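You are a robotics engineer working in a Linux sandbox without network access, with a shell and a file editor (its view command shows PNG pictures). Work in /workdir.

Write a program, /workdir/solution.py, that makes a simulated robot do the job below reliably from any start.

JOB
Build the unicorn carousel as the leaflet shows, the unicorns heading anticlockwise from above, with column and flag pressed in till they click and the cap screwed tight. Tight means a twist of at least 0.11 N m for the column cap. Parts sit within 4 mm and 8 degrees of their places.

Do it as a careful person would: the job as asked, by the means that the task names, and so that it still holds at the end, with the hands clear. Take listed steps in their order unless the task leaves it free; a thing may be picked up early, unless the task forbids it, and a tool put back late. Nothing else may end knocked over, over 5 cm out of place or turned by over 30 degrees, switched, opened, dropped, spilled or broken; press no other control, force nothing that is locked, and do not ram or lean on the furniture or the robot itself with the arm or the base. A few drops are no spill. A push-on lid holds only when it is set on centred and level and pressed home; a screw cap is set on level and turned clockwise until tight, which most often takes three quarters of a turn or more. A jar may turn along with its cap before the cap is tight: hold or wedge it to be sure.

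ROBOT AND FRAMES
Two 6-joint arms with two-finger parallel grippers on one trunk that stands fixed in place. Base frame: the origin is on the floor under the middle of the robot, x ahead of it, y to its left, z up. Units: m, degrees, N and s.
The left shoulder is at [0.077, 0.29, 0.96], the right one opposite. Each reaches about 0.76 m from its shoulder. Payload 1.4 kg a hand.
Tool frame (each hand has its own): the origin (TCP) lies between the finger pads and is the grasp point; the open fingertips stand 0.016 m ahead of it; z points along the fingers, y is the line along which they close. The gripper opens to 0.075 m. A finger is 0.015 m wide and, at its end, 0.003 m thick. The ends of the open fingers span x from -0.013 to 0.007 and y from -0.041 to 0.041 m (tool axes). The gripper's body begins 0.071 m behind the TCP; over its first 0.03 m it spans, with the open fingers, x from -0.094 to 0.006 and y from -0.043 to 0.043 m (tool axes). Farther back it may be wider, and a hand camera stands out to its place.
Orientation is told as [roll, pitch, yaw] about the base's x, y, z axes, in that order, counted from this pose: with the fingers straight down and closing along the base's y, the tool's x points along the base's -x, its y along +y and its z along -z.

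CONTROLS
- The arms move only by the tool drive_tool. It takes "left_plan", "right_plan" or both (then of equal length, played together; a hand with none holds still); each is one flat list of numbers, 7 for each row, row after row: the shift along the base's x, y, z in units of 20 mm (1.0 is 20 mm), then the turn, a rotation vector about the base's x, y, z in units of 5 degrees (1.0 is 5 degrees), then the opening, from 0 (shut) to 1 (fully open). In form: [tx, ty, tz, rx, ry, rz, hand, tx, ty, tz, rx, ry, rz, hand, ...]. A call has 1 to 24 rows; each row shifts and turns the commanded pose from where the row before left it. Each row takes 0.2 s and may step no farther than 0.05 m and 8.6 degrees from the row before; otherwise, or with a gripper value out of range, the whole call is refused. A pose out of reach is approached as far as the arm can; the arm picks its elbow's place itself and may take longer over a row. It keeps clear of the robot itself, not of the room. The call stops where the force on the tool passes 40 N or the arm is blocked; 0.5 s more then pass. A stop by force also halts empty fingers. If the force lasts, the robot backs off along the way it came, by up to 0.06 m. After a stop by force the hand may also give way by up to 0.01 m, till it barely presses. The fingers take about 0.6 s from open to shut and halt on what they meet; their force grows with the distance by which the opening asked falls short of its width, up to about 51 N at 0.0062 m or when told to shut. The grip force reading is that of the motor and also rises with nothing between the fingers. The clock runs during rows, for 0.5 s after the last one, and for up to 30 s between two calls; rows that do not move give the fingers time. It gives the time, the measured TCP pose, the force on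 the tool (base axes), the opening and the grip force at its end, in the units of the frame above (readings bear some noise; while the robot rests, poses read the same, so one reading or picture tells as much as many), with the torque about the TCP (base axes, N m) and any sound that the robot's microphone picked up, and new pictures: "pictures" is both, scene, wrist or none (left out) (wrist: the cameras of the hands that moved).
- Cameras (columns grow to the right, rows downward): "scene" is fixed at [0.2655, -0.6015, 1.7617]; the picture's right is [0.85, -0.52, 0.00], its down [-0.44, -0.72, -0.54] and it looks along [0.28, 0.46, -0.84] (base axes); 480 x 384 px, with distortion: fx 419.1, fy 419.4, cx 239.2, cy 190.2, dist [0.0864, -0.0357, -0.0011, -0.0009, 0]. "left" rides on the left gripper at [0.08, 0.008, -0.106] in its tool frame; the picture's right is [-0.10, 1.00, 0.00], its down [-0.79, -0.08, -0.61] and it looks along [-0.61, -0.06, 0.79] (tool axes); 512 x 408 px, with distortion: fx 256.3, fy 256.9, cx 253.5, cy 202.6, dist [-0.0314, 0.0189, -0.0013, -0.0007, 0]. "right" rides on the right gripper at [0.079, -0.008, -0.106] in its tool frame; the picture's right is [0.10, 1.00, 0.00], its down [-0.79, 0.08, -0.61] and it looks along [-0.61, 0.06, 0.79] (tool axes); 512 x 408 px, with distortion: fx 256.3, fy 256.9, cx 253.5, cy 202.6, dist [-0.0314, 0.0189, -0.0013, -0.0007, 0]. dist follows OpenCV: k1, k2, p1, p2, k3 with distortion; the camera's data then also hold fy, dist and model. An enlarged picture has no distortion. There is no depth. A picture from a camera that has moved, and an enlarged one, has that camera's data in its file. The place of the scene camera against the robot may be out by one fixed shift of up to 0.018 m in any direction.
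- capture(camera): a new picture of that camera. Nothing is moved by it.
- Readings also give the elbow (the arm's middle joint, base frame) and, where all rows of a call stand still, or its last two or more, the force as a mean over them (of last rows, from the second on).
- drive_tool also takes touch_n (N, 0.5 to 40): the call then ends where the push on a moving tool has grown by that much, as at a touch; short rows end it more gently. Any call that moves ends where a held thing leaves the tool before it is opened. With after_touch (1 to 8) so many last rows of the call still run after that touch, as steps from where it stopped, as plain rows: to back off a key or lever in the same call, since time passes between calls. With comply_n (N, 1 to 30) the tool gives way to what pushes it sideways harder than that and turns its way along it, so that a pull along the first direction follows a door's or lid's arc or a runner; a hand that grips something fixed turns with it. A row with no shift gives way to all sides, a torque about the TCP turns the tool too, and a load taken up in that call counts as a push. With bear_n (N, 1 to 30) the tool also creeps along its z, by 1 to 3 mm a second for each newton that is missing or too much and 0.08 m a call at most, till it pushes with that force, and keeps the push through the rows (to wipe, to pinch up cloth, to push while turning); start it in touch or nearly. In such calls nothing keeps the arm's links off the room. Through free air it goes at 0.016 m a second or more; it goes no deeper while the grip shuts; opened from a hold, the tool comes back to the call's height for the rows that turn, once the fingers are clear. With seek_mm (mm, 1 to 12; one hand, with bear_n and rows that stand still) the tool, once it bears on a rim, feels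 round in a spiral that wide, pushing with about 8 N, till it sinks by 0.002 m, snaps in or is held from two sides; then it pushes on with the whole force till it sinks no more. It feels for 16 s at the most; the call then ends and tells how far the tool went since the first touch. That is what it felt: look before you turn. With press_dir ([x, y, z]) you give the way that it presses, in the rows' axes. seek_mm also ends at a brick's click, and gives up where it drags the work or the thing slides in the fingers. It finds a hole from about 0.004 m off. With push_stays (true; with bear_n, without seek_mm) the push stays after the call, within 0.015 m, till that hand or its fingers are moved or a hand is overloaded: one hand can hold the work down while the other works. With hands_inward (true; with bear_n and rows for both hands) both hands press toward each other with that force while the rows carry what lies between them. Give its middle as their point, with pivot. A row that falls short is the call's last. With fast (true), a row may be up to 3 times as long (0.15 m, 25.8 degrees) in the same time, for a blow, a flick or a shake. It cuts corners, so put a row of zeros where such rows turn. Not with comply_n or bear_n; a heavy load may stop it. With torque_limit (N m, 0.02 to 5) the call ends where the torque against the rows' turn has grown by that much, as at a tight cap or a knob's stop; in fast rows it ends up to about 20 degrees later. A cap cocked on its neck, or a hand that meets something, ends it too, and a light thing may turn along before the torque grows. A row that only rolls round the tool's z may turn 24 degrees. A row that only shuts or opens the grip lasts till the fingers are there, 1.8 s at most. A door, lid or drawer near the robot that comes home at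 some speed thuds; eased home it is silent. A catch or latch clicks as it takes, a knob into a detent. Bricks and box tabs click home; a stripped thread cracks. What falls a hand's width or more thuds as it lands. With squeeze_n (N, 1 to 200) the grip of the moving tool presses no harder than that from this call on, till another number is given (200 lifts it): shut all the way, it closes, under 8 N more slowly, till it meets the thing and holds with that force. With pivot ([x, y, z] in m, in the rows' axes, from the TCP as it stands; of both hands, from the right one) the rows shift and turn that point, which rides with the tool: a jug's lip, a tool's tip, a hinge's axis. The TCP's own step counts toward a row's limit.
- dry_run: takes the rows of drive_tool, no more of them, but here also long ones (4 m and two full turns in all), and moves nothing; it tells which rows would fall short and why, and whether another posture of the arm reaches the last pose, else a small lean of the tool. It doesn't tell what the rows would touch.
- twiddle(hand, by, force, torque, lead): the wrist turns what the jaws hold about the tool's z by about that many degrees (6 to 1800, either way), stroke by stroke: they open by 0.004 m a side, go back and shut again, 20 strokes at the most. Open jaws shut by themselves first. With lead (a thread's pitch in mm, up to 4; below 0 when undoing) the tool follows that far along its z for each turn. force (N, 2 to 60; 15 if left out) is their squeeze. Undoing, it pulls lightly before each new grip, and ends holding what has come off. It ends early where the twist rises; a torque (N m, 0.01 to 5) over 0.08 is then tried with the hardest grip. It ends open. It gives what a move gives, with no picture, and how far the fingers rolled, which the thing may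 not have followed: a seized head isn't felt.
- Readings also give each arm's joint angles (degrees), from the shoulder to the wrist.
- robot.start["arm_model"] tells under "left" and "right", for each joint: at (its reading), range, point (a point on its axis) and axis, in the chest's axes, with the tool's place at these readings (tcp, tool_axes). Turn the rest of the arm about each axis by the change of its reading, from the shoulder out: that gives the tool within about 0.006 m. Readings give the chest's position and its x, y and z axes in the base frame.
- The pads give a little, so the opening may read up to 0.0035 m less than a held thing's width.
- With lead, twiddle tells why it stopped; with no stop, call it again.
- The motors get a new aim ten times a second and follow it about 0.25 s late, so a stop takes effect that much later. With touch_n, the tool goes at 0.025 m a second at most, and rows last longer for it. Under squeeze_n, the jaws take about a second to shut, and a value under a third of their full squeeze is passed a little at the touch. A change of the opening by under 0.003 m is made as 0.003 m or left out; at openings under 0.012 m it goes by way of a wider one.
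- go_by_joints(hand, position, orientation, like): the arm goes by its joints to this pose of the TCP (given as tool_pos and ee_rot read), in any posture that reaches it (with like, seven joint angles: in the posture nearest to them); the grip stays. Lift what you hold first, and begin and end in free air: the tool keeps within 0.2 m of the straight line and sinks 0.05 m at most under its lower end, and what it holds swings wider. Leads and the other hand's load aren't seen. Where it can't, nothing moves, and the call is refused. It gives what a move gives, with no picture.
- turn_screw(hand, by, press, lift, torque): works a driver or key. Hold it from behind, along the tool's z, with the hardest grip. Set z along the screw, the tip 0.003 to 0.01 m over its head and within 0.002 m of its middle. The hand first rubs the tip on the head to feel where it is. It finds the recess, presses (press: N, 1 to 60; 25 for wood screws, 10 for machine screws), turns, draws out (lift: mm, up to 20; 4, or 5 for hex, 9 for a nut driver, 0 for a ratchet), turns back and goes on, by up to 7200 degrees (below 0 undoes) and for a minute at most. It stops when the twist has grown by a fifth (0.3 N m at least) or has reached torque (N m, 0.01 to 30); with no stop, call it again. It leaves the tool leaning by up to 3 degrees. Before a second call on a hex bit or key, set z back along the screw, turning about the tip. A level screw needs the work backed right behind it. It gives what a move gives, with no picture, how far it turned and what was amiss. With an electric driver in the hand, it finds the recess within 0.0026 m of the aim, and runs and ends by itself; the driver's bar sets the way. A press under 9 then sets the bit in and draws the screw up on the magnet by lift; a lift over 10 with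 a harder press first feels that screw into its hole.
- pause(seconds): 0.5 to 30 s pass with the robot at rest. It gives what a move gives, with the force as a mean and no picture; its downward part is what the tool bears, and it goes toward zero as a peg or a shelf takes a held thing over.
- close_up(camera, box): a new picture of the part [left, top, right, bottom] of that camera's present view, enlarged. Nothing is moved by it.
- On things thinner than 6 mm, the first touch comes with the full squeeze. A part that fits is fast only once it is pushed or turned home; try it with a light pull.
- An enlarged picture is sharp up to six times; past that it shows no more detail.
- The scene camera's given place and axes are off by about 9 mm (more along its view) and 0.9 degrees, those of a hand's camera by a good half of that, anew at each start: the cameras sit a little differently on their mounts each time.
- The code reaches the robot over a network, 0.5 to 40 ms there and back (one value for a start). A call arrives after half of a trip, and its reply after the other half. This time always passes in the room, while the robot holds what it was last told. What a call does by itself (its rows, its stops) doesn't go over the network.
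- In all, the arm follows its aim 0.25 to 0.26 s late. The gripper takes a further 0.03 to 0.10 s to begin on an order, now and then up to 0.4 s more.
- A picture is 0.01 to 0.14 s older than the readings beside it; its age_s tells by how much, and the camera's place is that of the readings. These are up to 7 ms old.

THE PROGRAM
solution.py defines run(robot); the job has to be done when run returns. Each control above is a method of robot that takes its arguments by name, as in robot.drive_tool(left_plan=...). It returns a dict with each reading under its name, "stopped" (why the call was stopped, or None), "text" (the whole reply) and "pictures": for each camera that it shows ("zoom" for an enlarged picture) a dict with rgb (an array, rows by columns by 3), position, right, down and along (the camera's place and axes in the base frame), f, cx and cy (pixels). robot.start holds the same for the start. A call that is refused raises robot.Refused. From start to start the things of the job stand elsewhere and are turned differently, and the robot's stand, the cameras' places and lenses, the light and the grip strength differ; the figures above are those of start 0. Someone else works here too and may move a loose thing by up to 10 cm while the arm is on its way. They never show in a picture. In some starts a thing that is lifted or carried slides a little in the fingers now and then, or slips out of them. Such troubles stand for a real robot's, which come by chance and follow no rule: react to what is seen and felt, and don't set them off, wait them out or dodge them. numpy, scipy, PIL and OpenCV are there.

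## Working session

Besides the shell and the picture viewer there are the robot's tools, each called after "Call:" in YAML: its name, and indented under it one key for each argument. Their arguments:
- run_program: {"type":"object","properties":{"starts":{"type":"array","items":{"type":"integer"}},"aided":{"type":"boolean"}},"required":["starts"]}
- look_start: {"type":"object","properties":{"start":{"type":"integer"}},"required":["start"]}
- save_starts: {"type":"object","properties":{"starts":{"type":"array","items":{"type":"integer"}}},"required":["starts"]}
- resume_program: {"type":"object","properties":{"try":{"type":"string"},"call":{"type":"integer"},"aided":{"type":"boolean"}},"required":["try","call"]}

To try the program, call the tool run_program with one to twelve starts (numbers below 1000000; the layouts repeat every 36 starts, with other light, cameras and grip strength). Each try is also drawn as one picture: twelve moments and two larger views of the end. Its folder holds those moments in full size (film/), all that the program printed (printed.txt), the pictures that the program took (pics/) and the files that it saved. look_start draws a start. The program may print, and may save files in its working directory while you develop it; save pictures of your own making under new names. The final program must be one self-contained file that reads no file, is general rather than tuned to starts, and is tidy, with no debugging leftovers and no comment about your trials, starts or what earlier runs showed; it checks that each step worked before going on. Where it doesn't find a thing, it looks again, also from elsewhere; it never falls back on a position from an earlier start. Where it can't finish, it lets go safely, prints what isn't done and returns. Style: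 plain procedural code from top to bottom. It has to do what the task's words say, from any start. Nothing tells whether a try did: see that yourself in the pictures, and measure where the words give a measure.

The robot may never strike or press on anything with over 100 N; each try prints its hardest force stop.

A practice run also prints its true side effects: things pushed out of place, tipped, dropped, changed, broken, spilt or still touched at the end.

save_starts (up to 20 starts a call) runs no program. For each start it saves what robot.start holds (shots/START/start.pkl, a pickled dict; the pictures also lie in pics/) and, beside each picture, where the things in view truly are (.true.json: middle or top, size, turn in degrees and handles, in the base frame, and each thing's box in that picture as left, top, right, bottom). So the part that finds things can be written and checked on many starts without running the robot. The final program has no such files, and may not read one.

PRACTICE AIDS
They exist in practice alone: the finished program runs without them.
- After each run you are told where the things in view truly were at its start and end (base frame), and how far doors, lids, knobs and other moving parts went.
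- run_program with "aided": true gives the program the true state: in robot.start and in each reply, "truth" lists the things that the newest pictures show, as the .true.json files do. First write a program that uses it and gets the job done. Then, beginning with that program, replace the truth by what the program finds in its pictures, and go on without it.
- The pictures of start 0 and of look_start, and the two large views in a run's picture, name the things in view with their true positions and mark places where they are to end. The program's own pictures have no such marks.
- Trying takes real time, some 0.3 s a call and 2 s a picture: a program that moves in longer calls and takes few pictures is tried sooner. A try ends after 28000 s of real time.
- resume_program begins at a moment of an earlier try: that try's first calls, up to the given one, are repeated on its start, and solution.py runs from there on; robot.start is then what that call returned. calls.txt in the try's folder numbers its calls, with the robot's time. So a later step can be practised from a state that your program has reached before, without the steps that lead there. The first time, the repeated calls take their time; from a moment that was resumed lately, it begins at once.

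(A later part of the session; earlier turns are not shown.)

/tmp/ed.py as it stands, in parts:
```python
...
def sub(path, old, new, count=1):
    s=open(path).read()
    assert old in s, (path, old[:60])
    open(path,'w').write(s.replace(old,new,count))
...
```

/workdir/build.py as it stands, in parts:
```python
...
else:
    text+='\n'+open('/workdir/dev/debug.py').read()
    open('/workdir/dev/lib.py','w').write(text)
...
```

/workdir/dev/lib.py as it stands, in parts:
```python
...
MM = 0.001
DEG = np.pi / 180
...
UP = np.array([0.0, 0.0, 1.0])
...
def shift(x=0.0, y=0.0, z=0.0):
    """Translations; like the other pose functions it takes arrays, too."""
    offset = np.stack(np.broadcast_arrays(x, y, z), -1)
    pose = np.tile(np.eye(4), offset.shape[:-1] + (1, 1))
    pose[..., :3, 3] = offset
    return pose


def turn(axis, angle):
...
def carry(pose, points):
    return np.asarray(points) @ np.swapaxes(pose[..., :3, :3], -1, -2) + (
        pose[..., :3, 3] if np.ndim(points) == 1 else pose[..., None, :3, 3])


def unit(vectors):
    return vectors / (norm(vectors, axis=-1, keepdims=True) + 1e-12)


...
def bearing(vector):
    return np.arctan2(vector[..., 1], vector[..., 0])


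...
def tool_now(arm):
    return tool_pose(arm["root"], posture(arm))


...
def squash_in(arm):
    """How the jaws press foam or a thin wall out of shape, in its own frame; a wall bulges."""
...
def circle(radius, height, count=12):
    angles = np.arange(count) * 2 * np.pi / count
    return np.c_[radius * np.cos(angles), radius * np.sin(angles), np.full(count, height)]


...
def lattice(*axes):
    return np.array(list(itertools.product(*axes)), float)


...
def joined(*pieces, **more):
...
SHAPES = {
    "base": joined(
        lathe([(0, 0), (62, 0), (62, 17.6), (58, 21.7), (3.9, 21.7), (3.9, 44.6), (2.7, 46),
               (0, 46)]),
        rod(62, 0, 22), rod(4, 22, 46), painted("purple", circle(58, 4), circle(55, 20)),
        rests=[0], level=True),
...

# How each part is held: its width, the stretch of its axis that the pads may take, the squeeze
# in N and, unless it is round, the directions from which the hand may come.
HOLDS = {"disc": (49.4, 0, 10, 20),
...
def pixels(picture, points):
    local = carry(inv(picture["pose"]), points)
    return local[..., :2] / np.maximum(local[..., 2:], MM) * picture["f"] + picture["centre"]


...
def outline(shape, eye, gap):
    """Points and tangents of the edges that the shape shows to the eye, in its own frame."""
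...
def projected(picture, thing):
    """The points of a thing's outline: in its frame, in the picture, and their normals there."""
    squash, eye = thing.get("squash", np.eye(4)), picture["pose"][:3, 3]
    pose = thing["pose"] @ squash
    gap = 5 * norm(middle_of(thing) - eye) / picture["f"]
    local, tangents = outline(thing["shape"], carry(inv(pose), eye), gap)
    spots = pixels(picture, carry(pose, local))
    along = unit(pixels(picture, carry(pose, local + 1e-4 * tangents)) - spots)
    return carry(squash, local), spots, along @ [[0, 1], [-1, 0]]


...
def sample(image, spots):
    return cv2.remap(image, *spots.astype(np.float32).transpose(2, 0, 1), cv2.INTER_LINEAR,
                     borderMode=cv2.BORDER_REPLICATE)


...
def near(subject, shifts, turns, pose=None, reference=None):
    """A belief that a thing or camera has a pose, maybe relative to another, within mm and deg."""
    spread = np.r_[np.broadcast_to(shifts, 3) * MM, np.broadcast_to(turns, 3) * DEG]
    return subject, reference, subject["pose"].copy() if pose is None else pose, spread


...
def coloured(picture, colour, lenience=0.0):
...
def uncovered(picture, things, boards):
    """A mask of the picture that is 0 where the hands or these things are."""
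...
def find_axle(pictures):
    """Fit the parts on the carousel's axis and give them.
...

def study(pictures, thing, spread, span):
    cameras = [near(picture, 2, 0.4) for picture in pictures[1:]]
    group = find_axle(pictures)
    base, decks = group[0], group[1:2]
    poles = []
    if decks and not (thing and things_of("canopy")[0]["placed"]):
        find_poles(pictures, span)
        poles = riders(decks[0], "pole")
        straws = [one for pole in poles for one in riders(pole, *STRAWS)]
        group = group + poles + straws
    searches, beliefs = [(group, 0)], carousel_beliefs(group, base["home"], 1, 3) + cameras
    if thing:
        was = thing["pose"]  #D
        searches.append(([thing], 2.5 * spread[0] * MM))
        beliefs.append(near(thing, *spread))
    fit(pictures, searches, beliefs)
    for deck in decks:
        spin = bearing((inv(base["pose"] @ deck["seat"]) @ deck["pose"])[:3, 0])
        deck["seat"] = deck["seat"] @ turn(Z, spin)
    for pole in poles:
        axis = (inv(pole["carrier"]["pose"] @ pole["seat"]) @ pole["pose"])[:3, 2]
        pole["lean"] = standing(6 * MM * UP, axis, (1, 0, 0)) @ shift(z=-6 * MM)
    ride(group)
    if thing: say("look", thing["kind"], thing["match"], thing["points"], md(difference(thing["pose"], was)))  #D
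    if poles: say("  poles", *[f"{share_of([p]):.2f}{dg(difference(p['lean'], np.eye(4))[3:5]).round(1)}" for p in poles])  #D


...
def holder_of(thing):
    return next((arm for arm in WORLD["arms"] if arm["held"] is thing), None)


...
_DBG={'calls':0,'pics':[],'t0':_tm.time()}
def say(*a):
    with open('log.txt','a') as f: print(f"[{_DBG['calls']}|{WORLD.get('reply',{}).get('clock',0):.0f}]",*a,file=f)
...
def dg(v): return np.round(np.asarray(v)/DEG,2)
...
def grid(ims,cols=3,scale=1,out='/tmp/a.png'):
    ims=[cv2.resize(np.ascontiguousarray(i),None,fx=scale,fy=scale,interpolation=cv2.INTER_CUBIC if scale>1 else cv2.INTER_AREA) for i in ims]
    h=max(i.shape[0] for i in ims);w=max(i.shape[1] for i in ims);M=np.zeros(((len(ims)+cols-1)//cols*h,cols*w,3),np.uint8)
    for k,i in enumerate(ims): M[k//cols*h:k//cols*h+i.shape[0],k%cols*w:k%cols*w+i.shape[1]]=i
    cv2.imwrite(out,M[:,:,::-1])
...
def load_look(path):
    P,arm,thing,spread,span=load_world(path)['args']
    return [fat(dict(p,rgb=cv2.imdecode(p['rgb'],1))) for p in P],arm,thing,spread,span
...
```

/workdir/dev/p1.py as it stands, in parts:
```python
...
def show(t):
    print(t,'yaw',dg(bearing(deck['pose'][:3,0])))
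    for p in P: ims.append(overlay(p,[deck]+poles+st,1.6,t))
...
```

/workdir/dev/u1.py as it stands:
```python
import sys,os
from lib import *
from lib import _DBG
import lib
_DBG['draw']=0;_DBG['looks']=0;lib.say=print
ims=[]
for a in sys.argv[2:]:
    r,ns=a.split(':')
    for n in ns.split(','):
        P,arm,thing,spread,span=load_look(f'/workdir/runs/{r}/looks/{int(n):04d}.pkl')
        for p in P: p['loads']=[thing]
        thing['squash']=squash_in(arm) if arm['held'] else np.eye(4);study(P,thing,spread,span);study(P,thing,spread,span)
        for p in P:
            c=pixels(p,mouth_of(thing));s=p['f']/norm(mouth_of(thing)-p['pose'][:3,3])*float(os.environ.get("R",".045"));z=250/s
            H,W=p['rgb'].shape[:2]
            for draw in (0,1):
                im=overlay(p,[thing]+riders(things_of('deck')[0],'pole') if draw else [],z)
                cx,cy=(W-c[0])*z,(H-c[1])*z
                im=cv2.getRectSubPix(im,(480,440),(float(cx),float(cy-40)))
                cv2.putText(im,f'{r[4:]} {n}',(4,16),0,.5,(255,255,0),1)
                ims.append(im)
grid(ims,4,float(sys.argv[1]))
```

View /tmp/a.png

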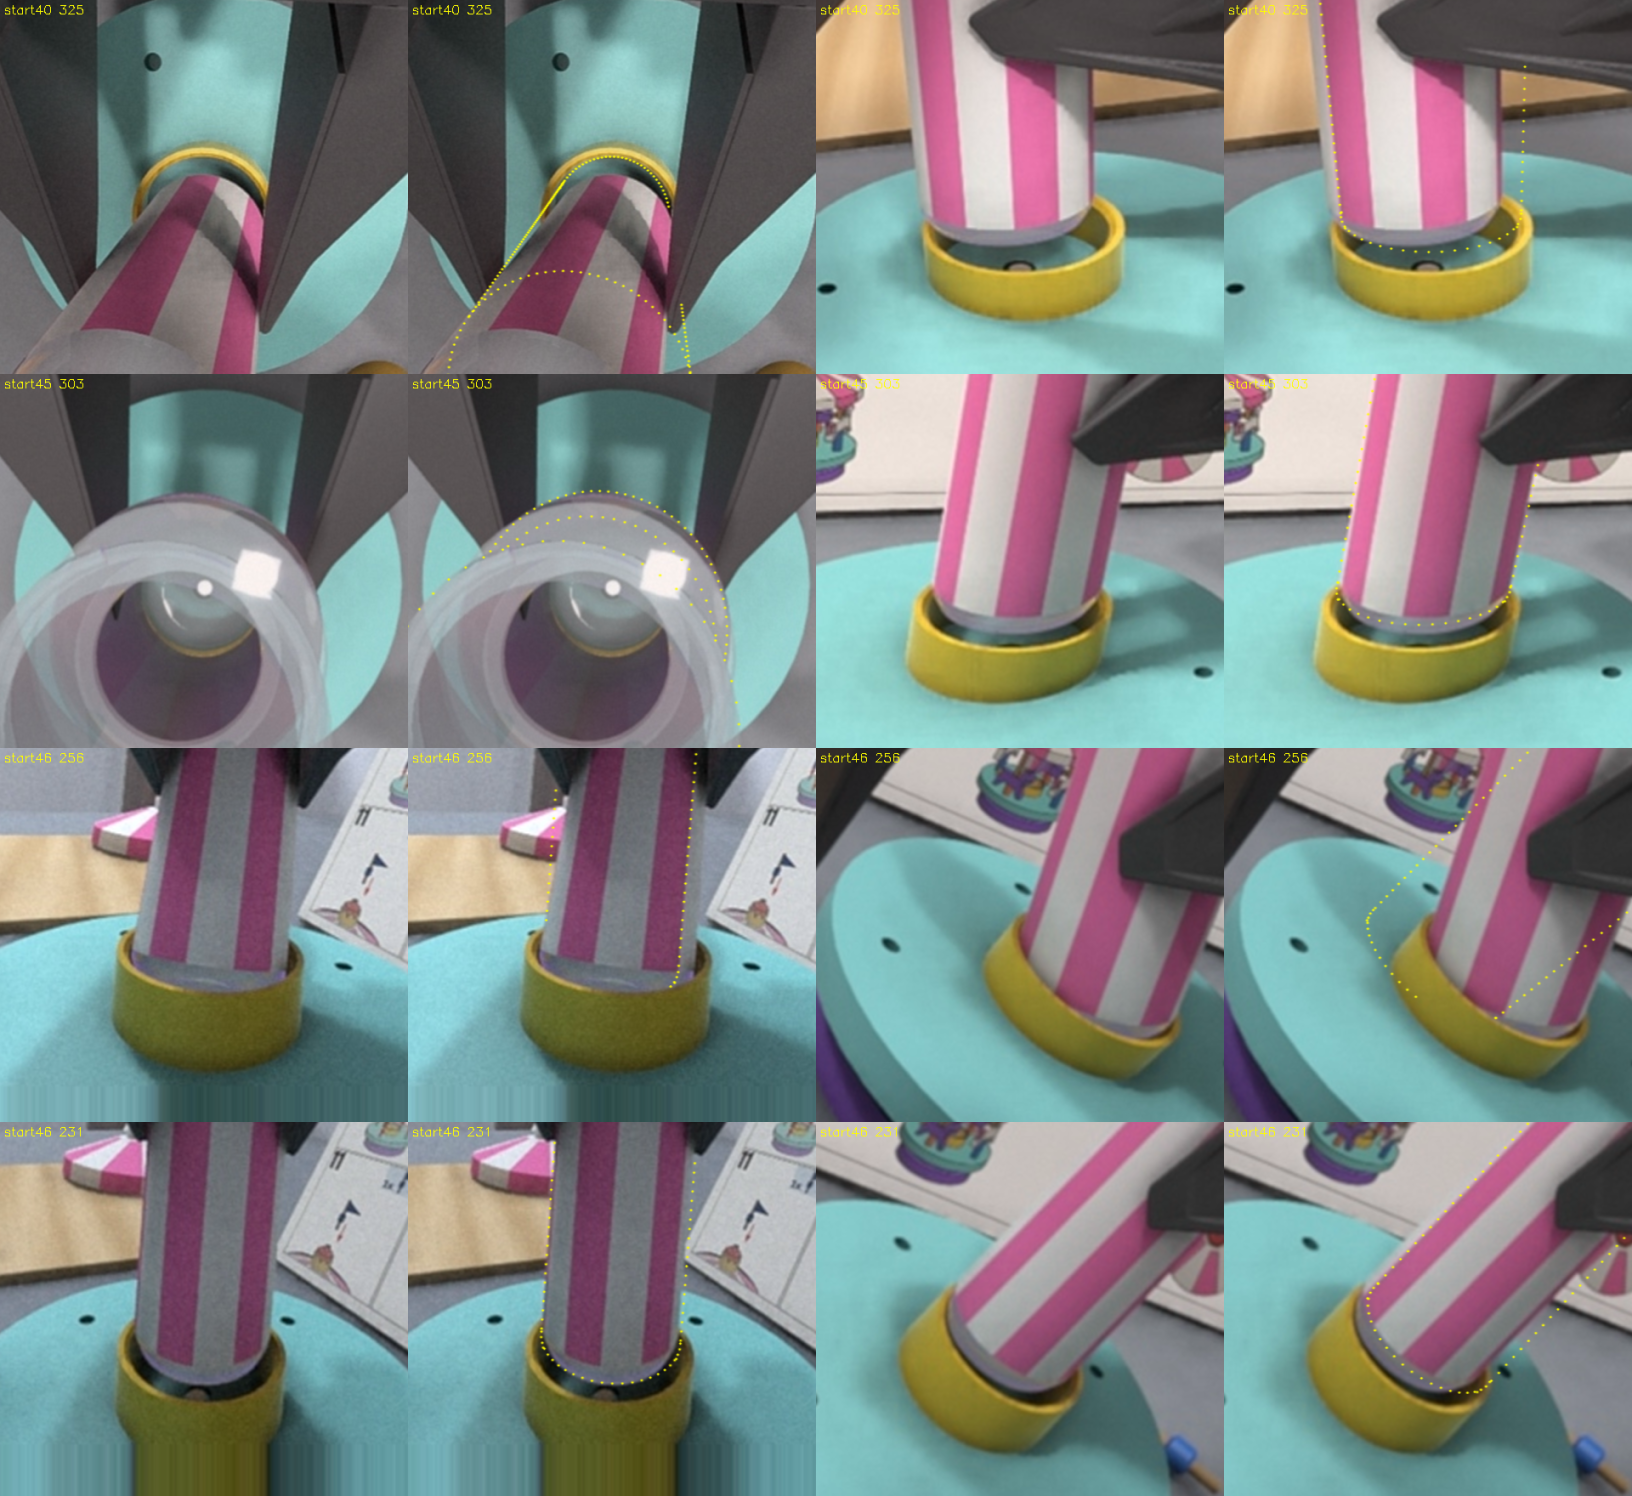

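```bash
cd /workdir; cat src/40_shapes.py; sed -n 1,59p src/60_vision.py; sed -n 1,10p src/70_search.py; grep -n "def colour_share" -A14 src/70_search.py
```

```text
# --------------------------------------------------------------------------------------- shapes

def lathe(profile, at=(0, 0), hides=True):
    """A turned surface. Rows are r, z and, with a 0, that no edge shows there; up the outside."""
    rows = np.array([(*row, 1)[:3] for row in profile], float)
    points, centres = rows[:, :2] * MM, np.tile(np.array(at) * MM, (len(rows), 1))
    normals = unit(np.diff(points, axis=0)[:, ::-1] * [1, -1])
    outward = unit(np.r_[normals[:1], normals[1:] + normals[:-1], normals[-1:]])
    return {"faces": list(np.c_[centres[1:], points[:-1], points[1:]]) if hides else [],
            "rims": list(np.c_[centres, points, outward][(rows[:, 2] > 0) & (rows[:, 0] > 0)])}


def prism(corners, half, pose=np.eye(4), parts=("lines", "blocks")):
    """A plate with its corners (x, z) anticlockwise; it has edges and, if convex, hides things."""
    flat = np.array(corners, float)
    front, back = [carry(pose, np.insert(flat, 1, y, axis=1) * MM) for y in (-half, half)]
    ahead = np.roll(front, -1, axis=0)
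    across = unit(back[0] - front[0])
    normals = np.r_[unit(np.cross(across, ahead - front)), [-across, across]]
    levels = np.sum(normals * np.r_[front, front[:1], back[:1]], axis=1)
    lines = np.r_[np.c_[front, ahead], np.c_[back, np.roll(back, -1, axis=0)], np.c_[front, back]]
    made = {"lines": list(lines), "blocks": [np.c_[normals, levels]]}
    return {part: made[part] for part in parts}


def rod(radius, low, high, at=(0, 0)):
    """A cylinder to keep clear of: middle, half sizes of its core, and radius."""
    return {"solids": [np.array([*at, (low + high) / 2, 0, 0, (high - low) / 2, radius]) * MM]}


def box(low, high):
    """A box to keep clear of."""
    low, high = np.array(low), np.array(high)
    return {"solids": [np.r_[(low + high) / 2, (high - low) / 2, 0] * MM]}


def plank(low, high):
    """A box that also has an outline."""
    corners = [(low[0], low[2]), (high[0], low[2]), (high[0], high[2]), (low[0], high[2])]
    middle = shift(y=(low[1] + high[1]) / 2 * MM)
    return {**prism(corners, (high[1] - low[1]) / 2, middle), **box(low, high)}


def circle(radius, height, count=12):
    angles = np.arange(count) * 2 * np.pi / count
    return np.c_[radius * np.cos(angles), radius * np.sin(angles), np.full(count, height)]


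def square(half, height):
    points = circle(1, 0, 32)
    return points * half / abs(points).max(1, keepdims=True) + [0, 0, height]


def lattice(*axes):
    return np.array(list(itertools.product(*axes)), float)


def balls(start, end, radius):
    """A row of spheres that stands for something that is moved."""
    count = int(np.ceil(norm(np.subtract(end, start)) / (1.4 * radius))) + 1
    return {"balls": list(np.c_[np.linspace(start, end, count), np.full(count, radius)] * MM)}


def hoop(span, height, radius):
    centres = circle(span, height, int(5 * span / radius) + 1)
    return {"balls": list(np.insert(centres, 3, radius, axis=1) * MM)}


def painted(colour, *points):
    """Points that show this colour from wherever they are seen."""
    return {"paint": [(colour, np.vstack(points) * MM)]}


def corners_of(solid):
    """Points that span a box or a cylinder."""
    if solid[6]:
        return solid[:3] + np.r_[circle(solid[6], -solid[5], 16), circle(solid[6], solid[5], 16)]
    return solid[:3] + solid[3:6] * lattice(*[(-1, 1)] * 3)


def joined(*pieces, **more):
    shape = {key: [row for piece in pieces for row in piece.get(key, [])]
             for key in ("faces", "rims", "lines", "blocks", "solids", "balls", "paint")}
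    shape["balls"] = np.reshape(shape["balls"], (-1, 4))
    if shape["solids"]:
        corners = np.vstack([corners_of(solid) for solid in shape["solids"]])
        middle = (corners.min(0) + corners.max(0)) / 2
        shape.update(corners=corners, middle=middle, radius=norm(corners - middle, axis=1).max(),
                     height=corners[:, 2].max())
    return {**shape, **more}


def new_thing(kind, pose):
    thing = {"kind": kind, "shape": SHAPES[kind], "pose": pose, "lean": np.eye(4),
             "squash": np.eye(4), "placed": False, "sure": False}
    WORLD["things"].append(thing)
    return thing


def middle_of(thing):
    return carry(thing["pose"], thing["shape"]["middle"])


def things_of(*kinds):
    return [thing for thing in WORLD["things"] if thing["kind"] in kinds]


def all_but(*things):
    return [thing for thing in WORLD["things"] if not any(thing is one for one in things)]
# ------------------------------------------------------------------------------ fitting outlines

SLIDE = 110


def snap(arm, centre=None, radius=1.0):
    """An undistorted picture from the hand's camera, enlarged round a point if one is given."""
    camera, lens, size = tool_now(arm) @ arm["mount"], arm["lens"], arm["size"]
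    local = 0.4 * UP if centre is None else carry(inv(camera), centre)
    span = 2 * max(radius, 0.07) * lens["f"] * norm(local) / local[2] ** 2
    half = size / 2 * np.clip(span / size[1], 1 / 6, 1)
    middle = np.clip(local[:2] / local[2] * lens["f"] + [lens["cx"], lens["cy"]], half, size - half)
    corners = np.r_[middle - half, middle + half].tolist()
    told = WORLD["robot"].close_up(camera=arm["side"], box=corners)["pictures"]["zoom"]
    own = moved_balls(tool_now(arm), hand_balls(arm["width"])[:IN_VIEW])
    picture = {"rgb": told["rgb"], "f": told["f"], "centre": np.array([told["cx"], told["cy"]]),
               "pose": camera, "arm": arm, "scale": told["f"] / norm(local),
               "smooth": cv2.GaussianBlur(told["rgb"].astype(np.float32), (0, 0), 0.8),
               "hands": np.r_[own, arm_balls(other(arm), posture(other(arm)), other(arm)["width"])],
               "loads": [one["held"] for one in WORLD["arms"] if one["held"]]}
    snapped(picture, told)  #D
    return picture


def pixels(picture, points):
    local = carry(inv(picture["pose"]), points)
    return local[..., :2] / np.maximum(local[..., 2:], MM) * picture["f"] + picture["centre"]


def rays(picture, spots):
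    flat = (np.asarray(spots, float) - picture["centre"]) / picture["f"]
    return unit(np.insert(flat, 2, 1, axis=-1)) @ picture["pose"][:3, :3].T


def on_level(picture, spots, height):
    """Where the rays through these pixels meet a level plane."""
    eye, along = picture["pose"][:3, 3], rays(picture, spots)
    return eye + along * (height - eye[2]) / np.minimum(along[..., 2:], -0.01)


def hidden_by_shape(shape, points, eye):
    """Which points, in the shape's frame, it hides from the eye."""
    way, hidden = eye - points, np.zeros(len(points), bool)
    with np.errstate(all="ignore"):
        for cx, cy, r0, z0, r1, z1 in shape["faces"]:
            x, y = points[:, 0] - cx, points[:, 1] - cy
            if abs(z1 - z0) < 1e-6:
                t = (z0 - points[:, 2]) / way[:, 2]
                r = np.hypot(x + t * way[:, 0], y + t * way[:, 1])
                hidden |= (t > 0) & (t < 1) & ((r - r0) * (r - r1) < 0)
                continue
            slope = (r1 - r0) / (z1 - z0)
            r, growth = r0 + slope * (points[:, 2] - z0), slope * way[:, 2]
            a = way[:, 0] ** 2 + way[:, 1] ** 2 - growth ** 2
            b = x * way[:, 0] + y * way[:, 1] - r * growth
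            root = np.sqrt(b * b - a * (x * x + y * y - r * r))
            for t in ((-b - root) / a, (-b + root) / a):
                z = points[:, 2] + t * way[:, 2]
                hidden |= (t > 0) & (t < 1) & ((z - z0) * (z - z1) < 0)
# ------------------------------------------------------------------------------- finding things

# Ranges of hue and saturation and the least brightness, with the table's grey as 1.
COLOURS = {"purple": (250, 295, 0.33, 1, 0.45), "teal": (140, 185, 0.18, 1, 0.6),
           "blue": (200, 235, 0.4, 1, 0.4), "red": (345, 9, 0.35, 1, 0.5),
           "orange": (9, 29, 0.64, 1, 0.5), "gold": (30, 55, 0.64, 1, 0.4),
           "brass": (31, 55, 0.55, 1, 0.35), "wood": (22, 50, 0.3, 0.68, 0.7),
           "pink": (310, 350, 0.25, 0.8, 0.6), "white": (0, 359.99, 0, 0.27, 1.25)}


179:def colour_share(pictures, thing):
180-    """Of a thing's coloured points that nothing else hides, the share that shows its colour."""
181-    others, hits = [one for one in all_but(thing) if one["sure"]], [0]
182-    for picture, (colour, local) in itertools.product(pictures, thing["shape"]["paint"]):
183-        points, eye = carry(thing["pose"], local), picture["pose"][:3, 3]
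184-        seen = ~(hidden_by_balls(picture["hands"], points, eye)
185-                 | hidden_by_things(others, points, eye))
186-        shown = sample(np.float32(coloured(picture, colour, 0.1)), pixels(picture, points)[None])
187-        hits.extend(shown[0, seen])
188-    return np.mean(hits)
189-
190-
191-def recognise(thing, pictures):
192-    """Find a thing's exact pose in close pictures; tells whether it is there."""
193-    looked(pictures, pictures[0]["arm"], thing, "recognise", 0)  #D
```

```bash
cd /workdir; cat > /tmp/e3.py <<'EOF'
import sys; sys.path.insert(0,'/workdir/dev')
from ed import *
H='/workdir/src/80_handling.py'
sub(H,'''def study(pictures, thing, spread, span):
    cameras = [near(picture, 2, 0.4) for picture in pictures[1:]]
    group = find_axle(pictures)
''','''def find_stripes(arm, pictures):
    """Slide, swing and turn the held column's model till its stripes lie on those that show."""
    column, pads = arm["held"], tool_now(arm) @ shift(z=8 * MM)
    slide, swing = lattice(np.arange(-12, 13), np.arange(-20, 21, 2)).T
    way = unit(np.cross(pads[:3, 1], column["pose"][:3, 2]))
    poses = shift(*np.outer(way, slide * MM)) @ pads @ turn(Y, swing * DEG) @ inv(pads)
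    poses = poses @ column["pose"] @ column["squash"]
    local, waves = np.vstack([circle(22.1, z, 72) for z in range(10, 100, 12)]) * MM, 0
    for picture in pictures:
        pink = np.float32(coloured(picture, "pink", 0.1) * uncovered(picture, [], False))
        facing = carry(inv(poses), picture["pose"][:3, 3]) @ (local * [1, 1, 0]).T > 0.0221 ** 2
        shown = sample(np.pad(pink, 1), pixels(picture, carry(poses, local)) + 1) * facing
        waves += shown @ np.exp(1j * STRIPES * bearing(local))
    best = np.argmax(abs(waves) * (1 - 0.003 * np.hypot(slide, swing)))
    say("  stripes", slide[best], swing[best], f"{abs(waves[best]):.0f}", dg(np.angle(waves[best]) / STRIPES))  #D
    if abs(waves[best]) > 15:
        column["pose"] = (poses[best] @ inv(column["squash"])
                          @ turn(Z, np.angle(waves[best]) / STRIPES))
        arm["grip"] = inv(tool_now(arm)) @ column["pose"]
        column["squash"] = squash_in(arm)


def study(pictures, thing, spread, span):
    cameras = [near(picture, 2, 0.4) for picture in pictures[1:]]
    group = find_axle(pictures)
    if thing and thing["kind"] == "column" and holder_of(thing):
        find_stripes(holder_of(thing), pictures)
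''')
V='/workdir/src/60_vision.py'
sub(V,'''    local, tangents = outline(thing["shape"], carry(inv(pose), eye), gap)
''','''    held = any(thing is load for load in picture["loads"])
    shape = thing["shape"].get("in hand", thing["shape"]) if held else thing["shape"]
    local, tangents = outline(shape, carry(inv(pose), eye), gap)
''')
P='/workdir/src/45_parts.py'
sub(P,'''
# How each part is held:''','''
# The column's stripes are fitted, too, while it is held; a pink one lies round its x axis.
STRIPES = 6
SHAPES["column"]["in hand"] = joined(SHAPES["column"], {"lines": [
    np.r_[end + 6 * UP, end + 106 * UP] * MM for end in circle(22.15, 0, 4 * STRIPES)[1::2]]})

# How each part is held:''')
EOF
python3 /tmp/e3.py; ./build.py lib; cat > dev/c3.py <<'EOF'
import sys,os
from lib import *
from lib import _DBG
import lib
_DBG['draw']=0;_DBG['looks']=0;lib.say=lambda *a: 'stripes' in a[0] and print(*a,end=' | ')
for r,n in (('072_start38',271),('071_start46',231),('072_start40',325),('072_start45',303)):
  for k in (4,5,6,7,8):
    lib.STRIPES=k
    P,arm,thing,spread,span=load_look(f'/workdir/runs/{r}/looks/{int(n):04d}.pkl')
    for p in P: p['loads']=[thing]
    thing['squash']=squash_in(arm);find_axle(P);print(k,end='');find_stripes(arm,P)
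  print()
EOF
./py c3.py
```

```text
4  stripes 12.0 -6.0 85 -2.63 | 5  stripes -1.0 -2.0 87 26.43 | 6  stripes 4.0 0.0 103 -22.91 | 7  stripes 7.0 0.0 67 -8.23 | 8  stripes -10.0 0.0 35 13.37 | 
4  stripes 10.0 -6.0 84 -23.72 | 5  stripes -4.0 -2.0 94 2.6 | 6  stripes 2.0 -2.0 108 17.61 | 7  stripes 7.0 0.0 71 -23.62 | 8  stripes 12.0 -2.0 38 -9.41 | 
4  stripes 0.0 -2.0 49 43.59 | 5  stripes -3.0 0.0 76 -27.09 | 6  stripes -5.0 0.0 90 -11.99 | 7  stripes -10.0 -2.0 63 3.9 | 8  stripes -12.0 4.0 50 14.13 | 
4  stripes -2.0 16.0 50 -13.44 | 5  stripes 1.0 0.0 55 -9.83 | 6  stripes 0.0 0.0 63 16.16 | 7  stripes 3.0 -2.0 46 19.38 | 8  stripes -8.0 -2.0 31 17.68 | 
```

```bash
cd /workdir; R=0.06 ./py u1.py 0.85 072_start38:271 072_start40:325 072_start45:303 072_start46:256 | grep "look\|stripes"
```

```text
  stripes 4.0 0.0 103 -22.91
look column [0.94 0.74] [275 266] [-0.5 -0.1  1.2][ 0.2  -0.2   0.15]
  stripes 1.0 0.0 97 1.27
look column [0.94 0.76] [275 263] [-0.6 -0.6  0.1][ 0.04 -0.02 -0.98]
  stripes -5.0 0.0 90 -11.99
look column [0.27 0.75] [473 235] [-0.9  0.7  0.7][ 0.33  0.4  -3.06]
  stripes -1.0 0.0 88 4.75
look column [0.31 0.51] [460 237] [-0.2  0.9  0.9][-0.36  0.4  -1.93]
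  stripes 0.0 0.0 63 16.16
look column [0.48 0.77] [112 255] [-1.1  0.2 -0.6][-0.13  0.04 -0.26]
  stripes 0.0 0.0 62 -0.53
look column [0.48 0.76] [114 256] [-0. -0. -0.][-0.03  0.02  0.1 ]
  stripes 0.0 20.0 101 5.47
look column [0.79 0.78] [290 218] [-3.4 -1.4  2. ][-0.2   3.28  1.43]
  stripes 0.0 0.0 100 -0.51
look column [0.81 0.79] [287 217] [-0.3 -0.1  0.7][0.08 0.42 0.57]
```

View /tmp/a.png

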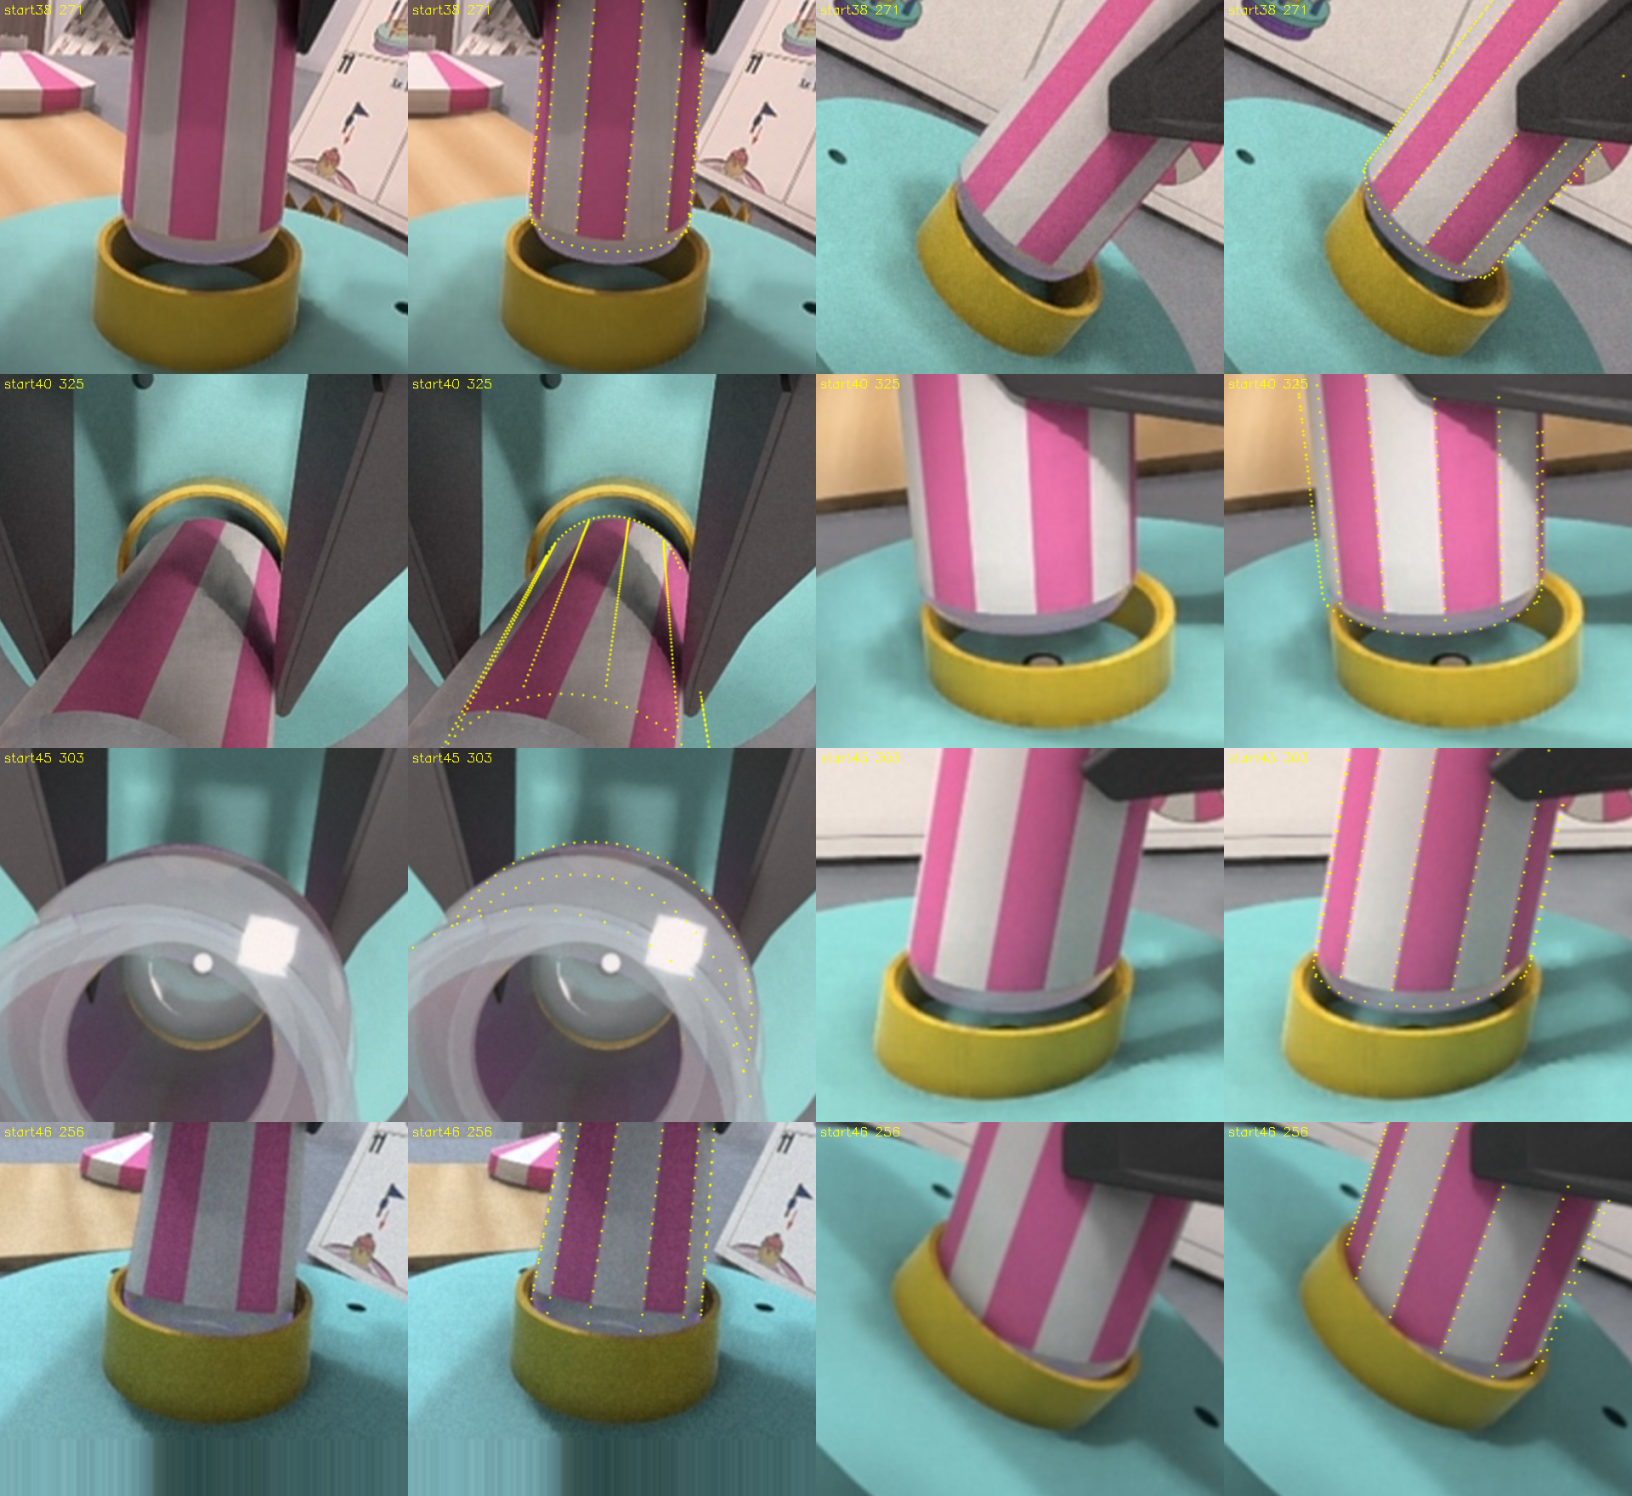

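```bash
cd /workdir; cat > dev/c4.py <<'EOF'
import sys,os
from lib import *
from lib import _DBG
import lib
_DBG['draw']=0;_DBG['looks']=0;lib.say=lambda *a: None
ims=[]
for r,n in (('072_start38',271),('071_start46',228),('072_start40',325),('072_start45',294),('072_start54',307),('071_start50',305)):
    P,arm,thing,spread,span=load_look(f'/workdir/runs/{r}/looks/{int(n):04d}.pkl')
    for p in P: p['loads']=[thing]
    thing['squash']=squash_in(arm);study(P,thing,spread,span)
    for p in P:
        b=bearing(carry(inv(thing['pose']),p['pose'][:3,3]));A=b+np.linspace(-50,50,100)*DEG;Zs=np.arange(135,-10,-.2)
        loc=np.stack(np.broadcast_arrays(22.1*np.cos(A)[None],22.1*np.sin(A)[None],Zs[:,None]),-1)*MM
        im=sample(p['rgb'],pixels(p,carry(thing['pose']@thing['squash'],loc))).copy()
        for z in (0,3.9,7,108.8): y=int((135-z)*5);im[y,:12]=(255,255,0)
        ims.append(im)
grid(ims,12,1.3)
EOF
./py c4.py
```

```text
(no output)
```

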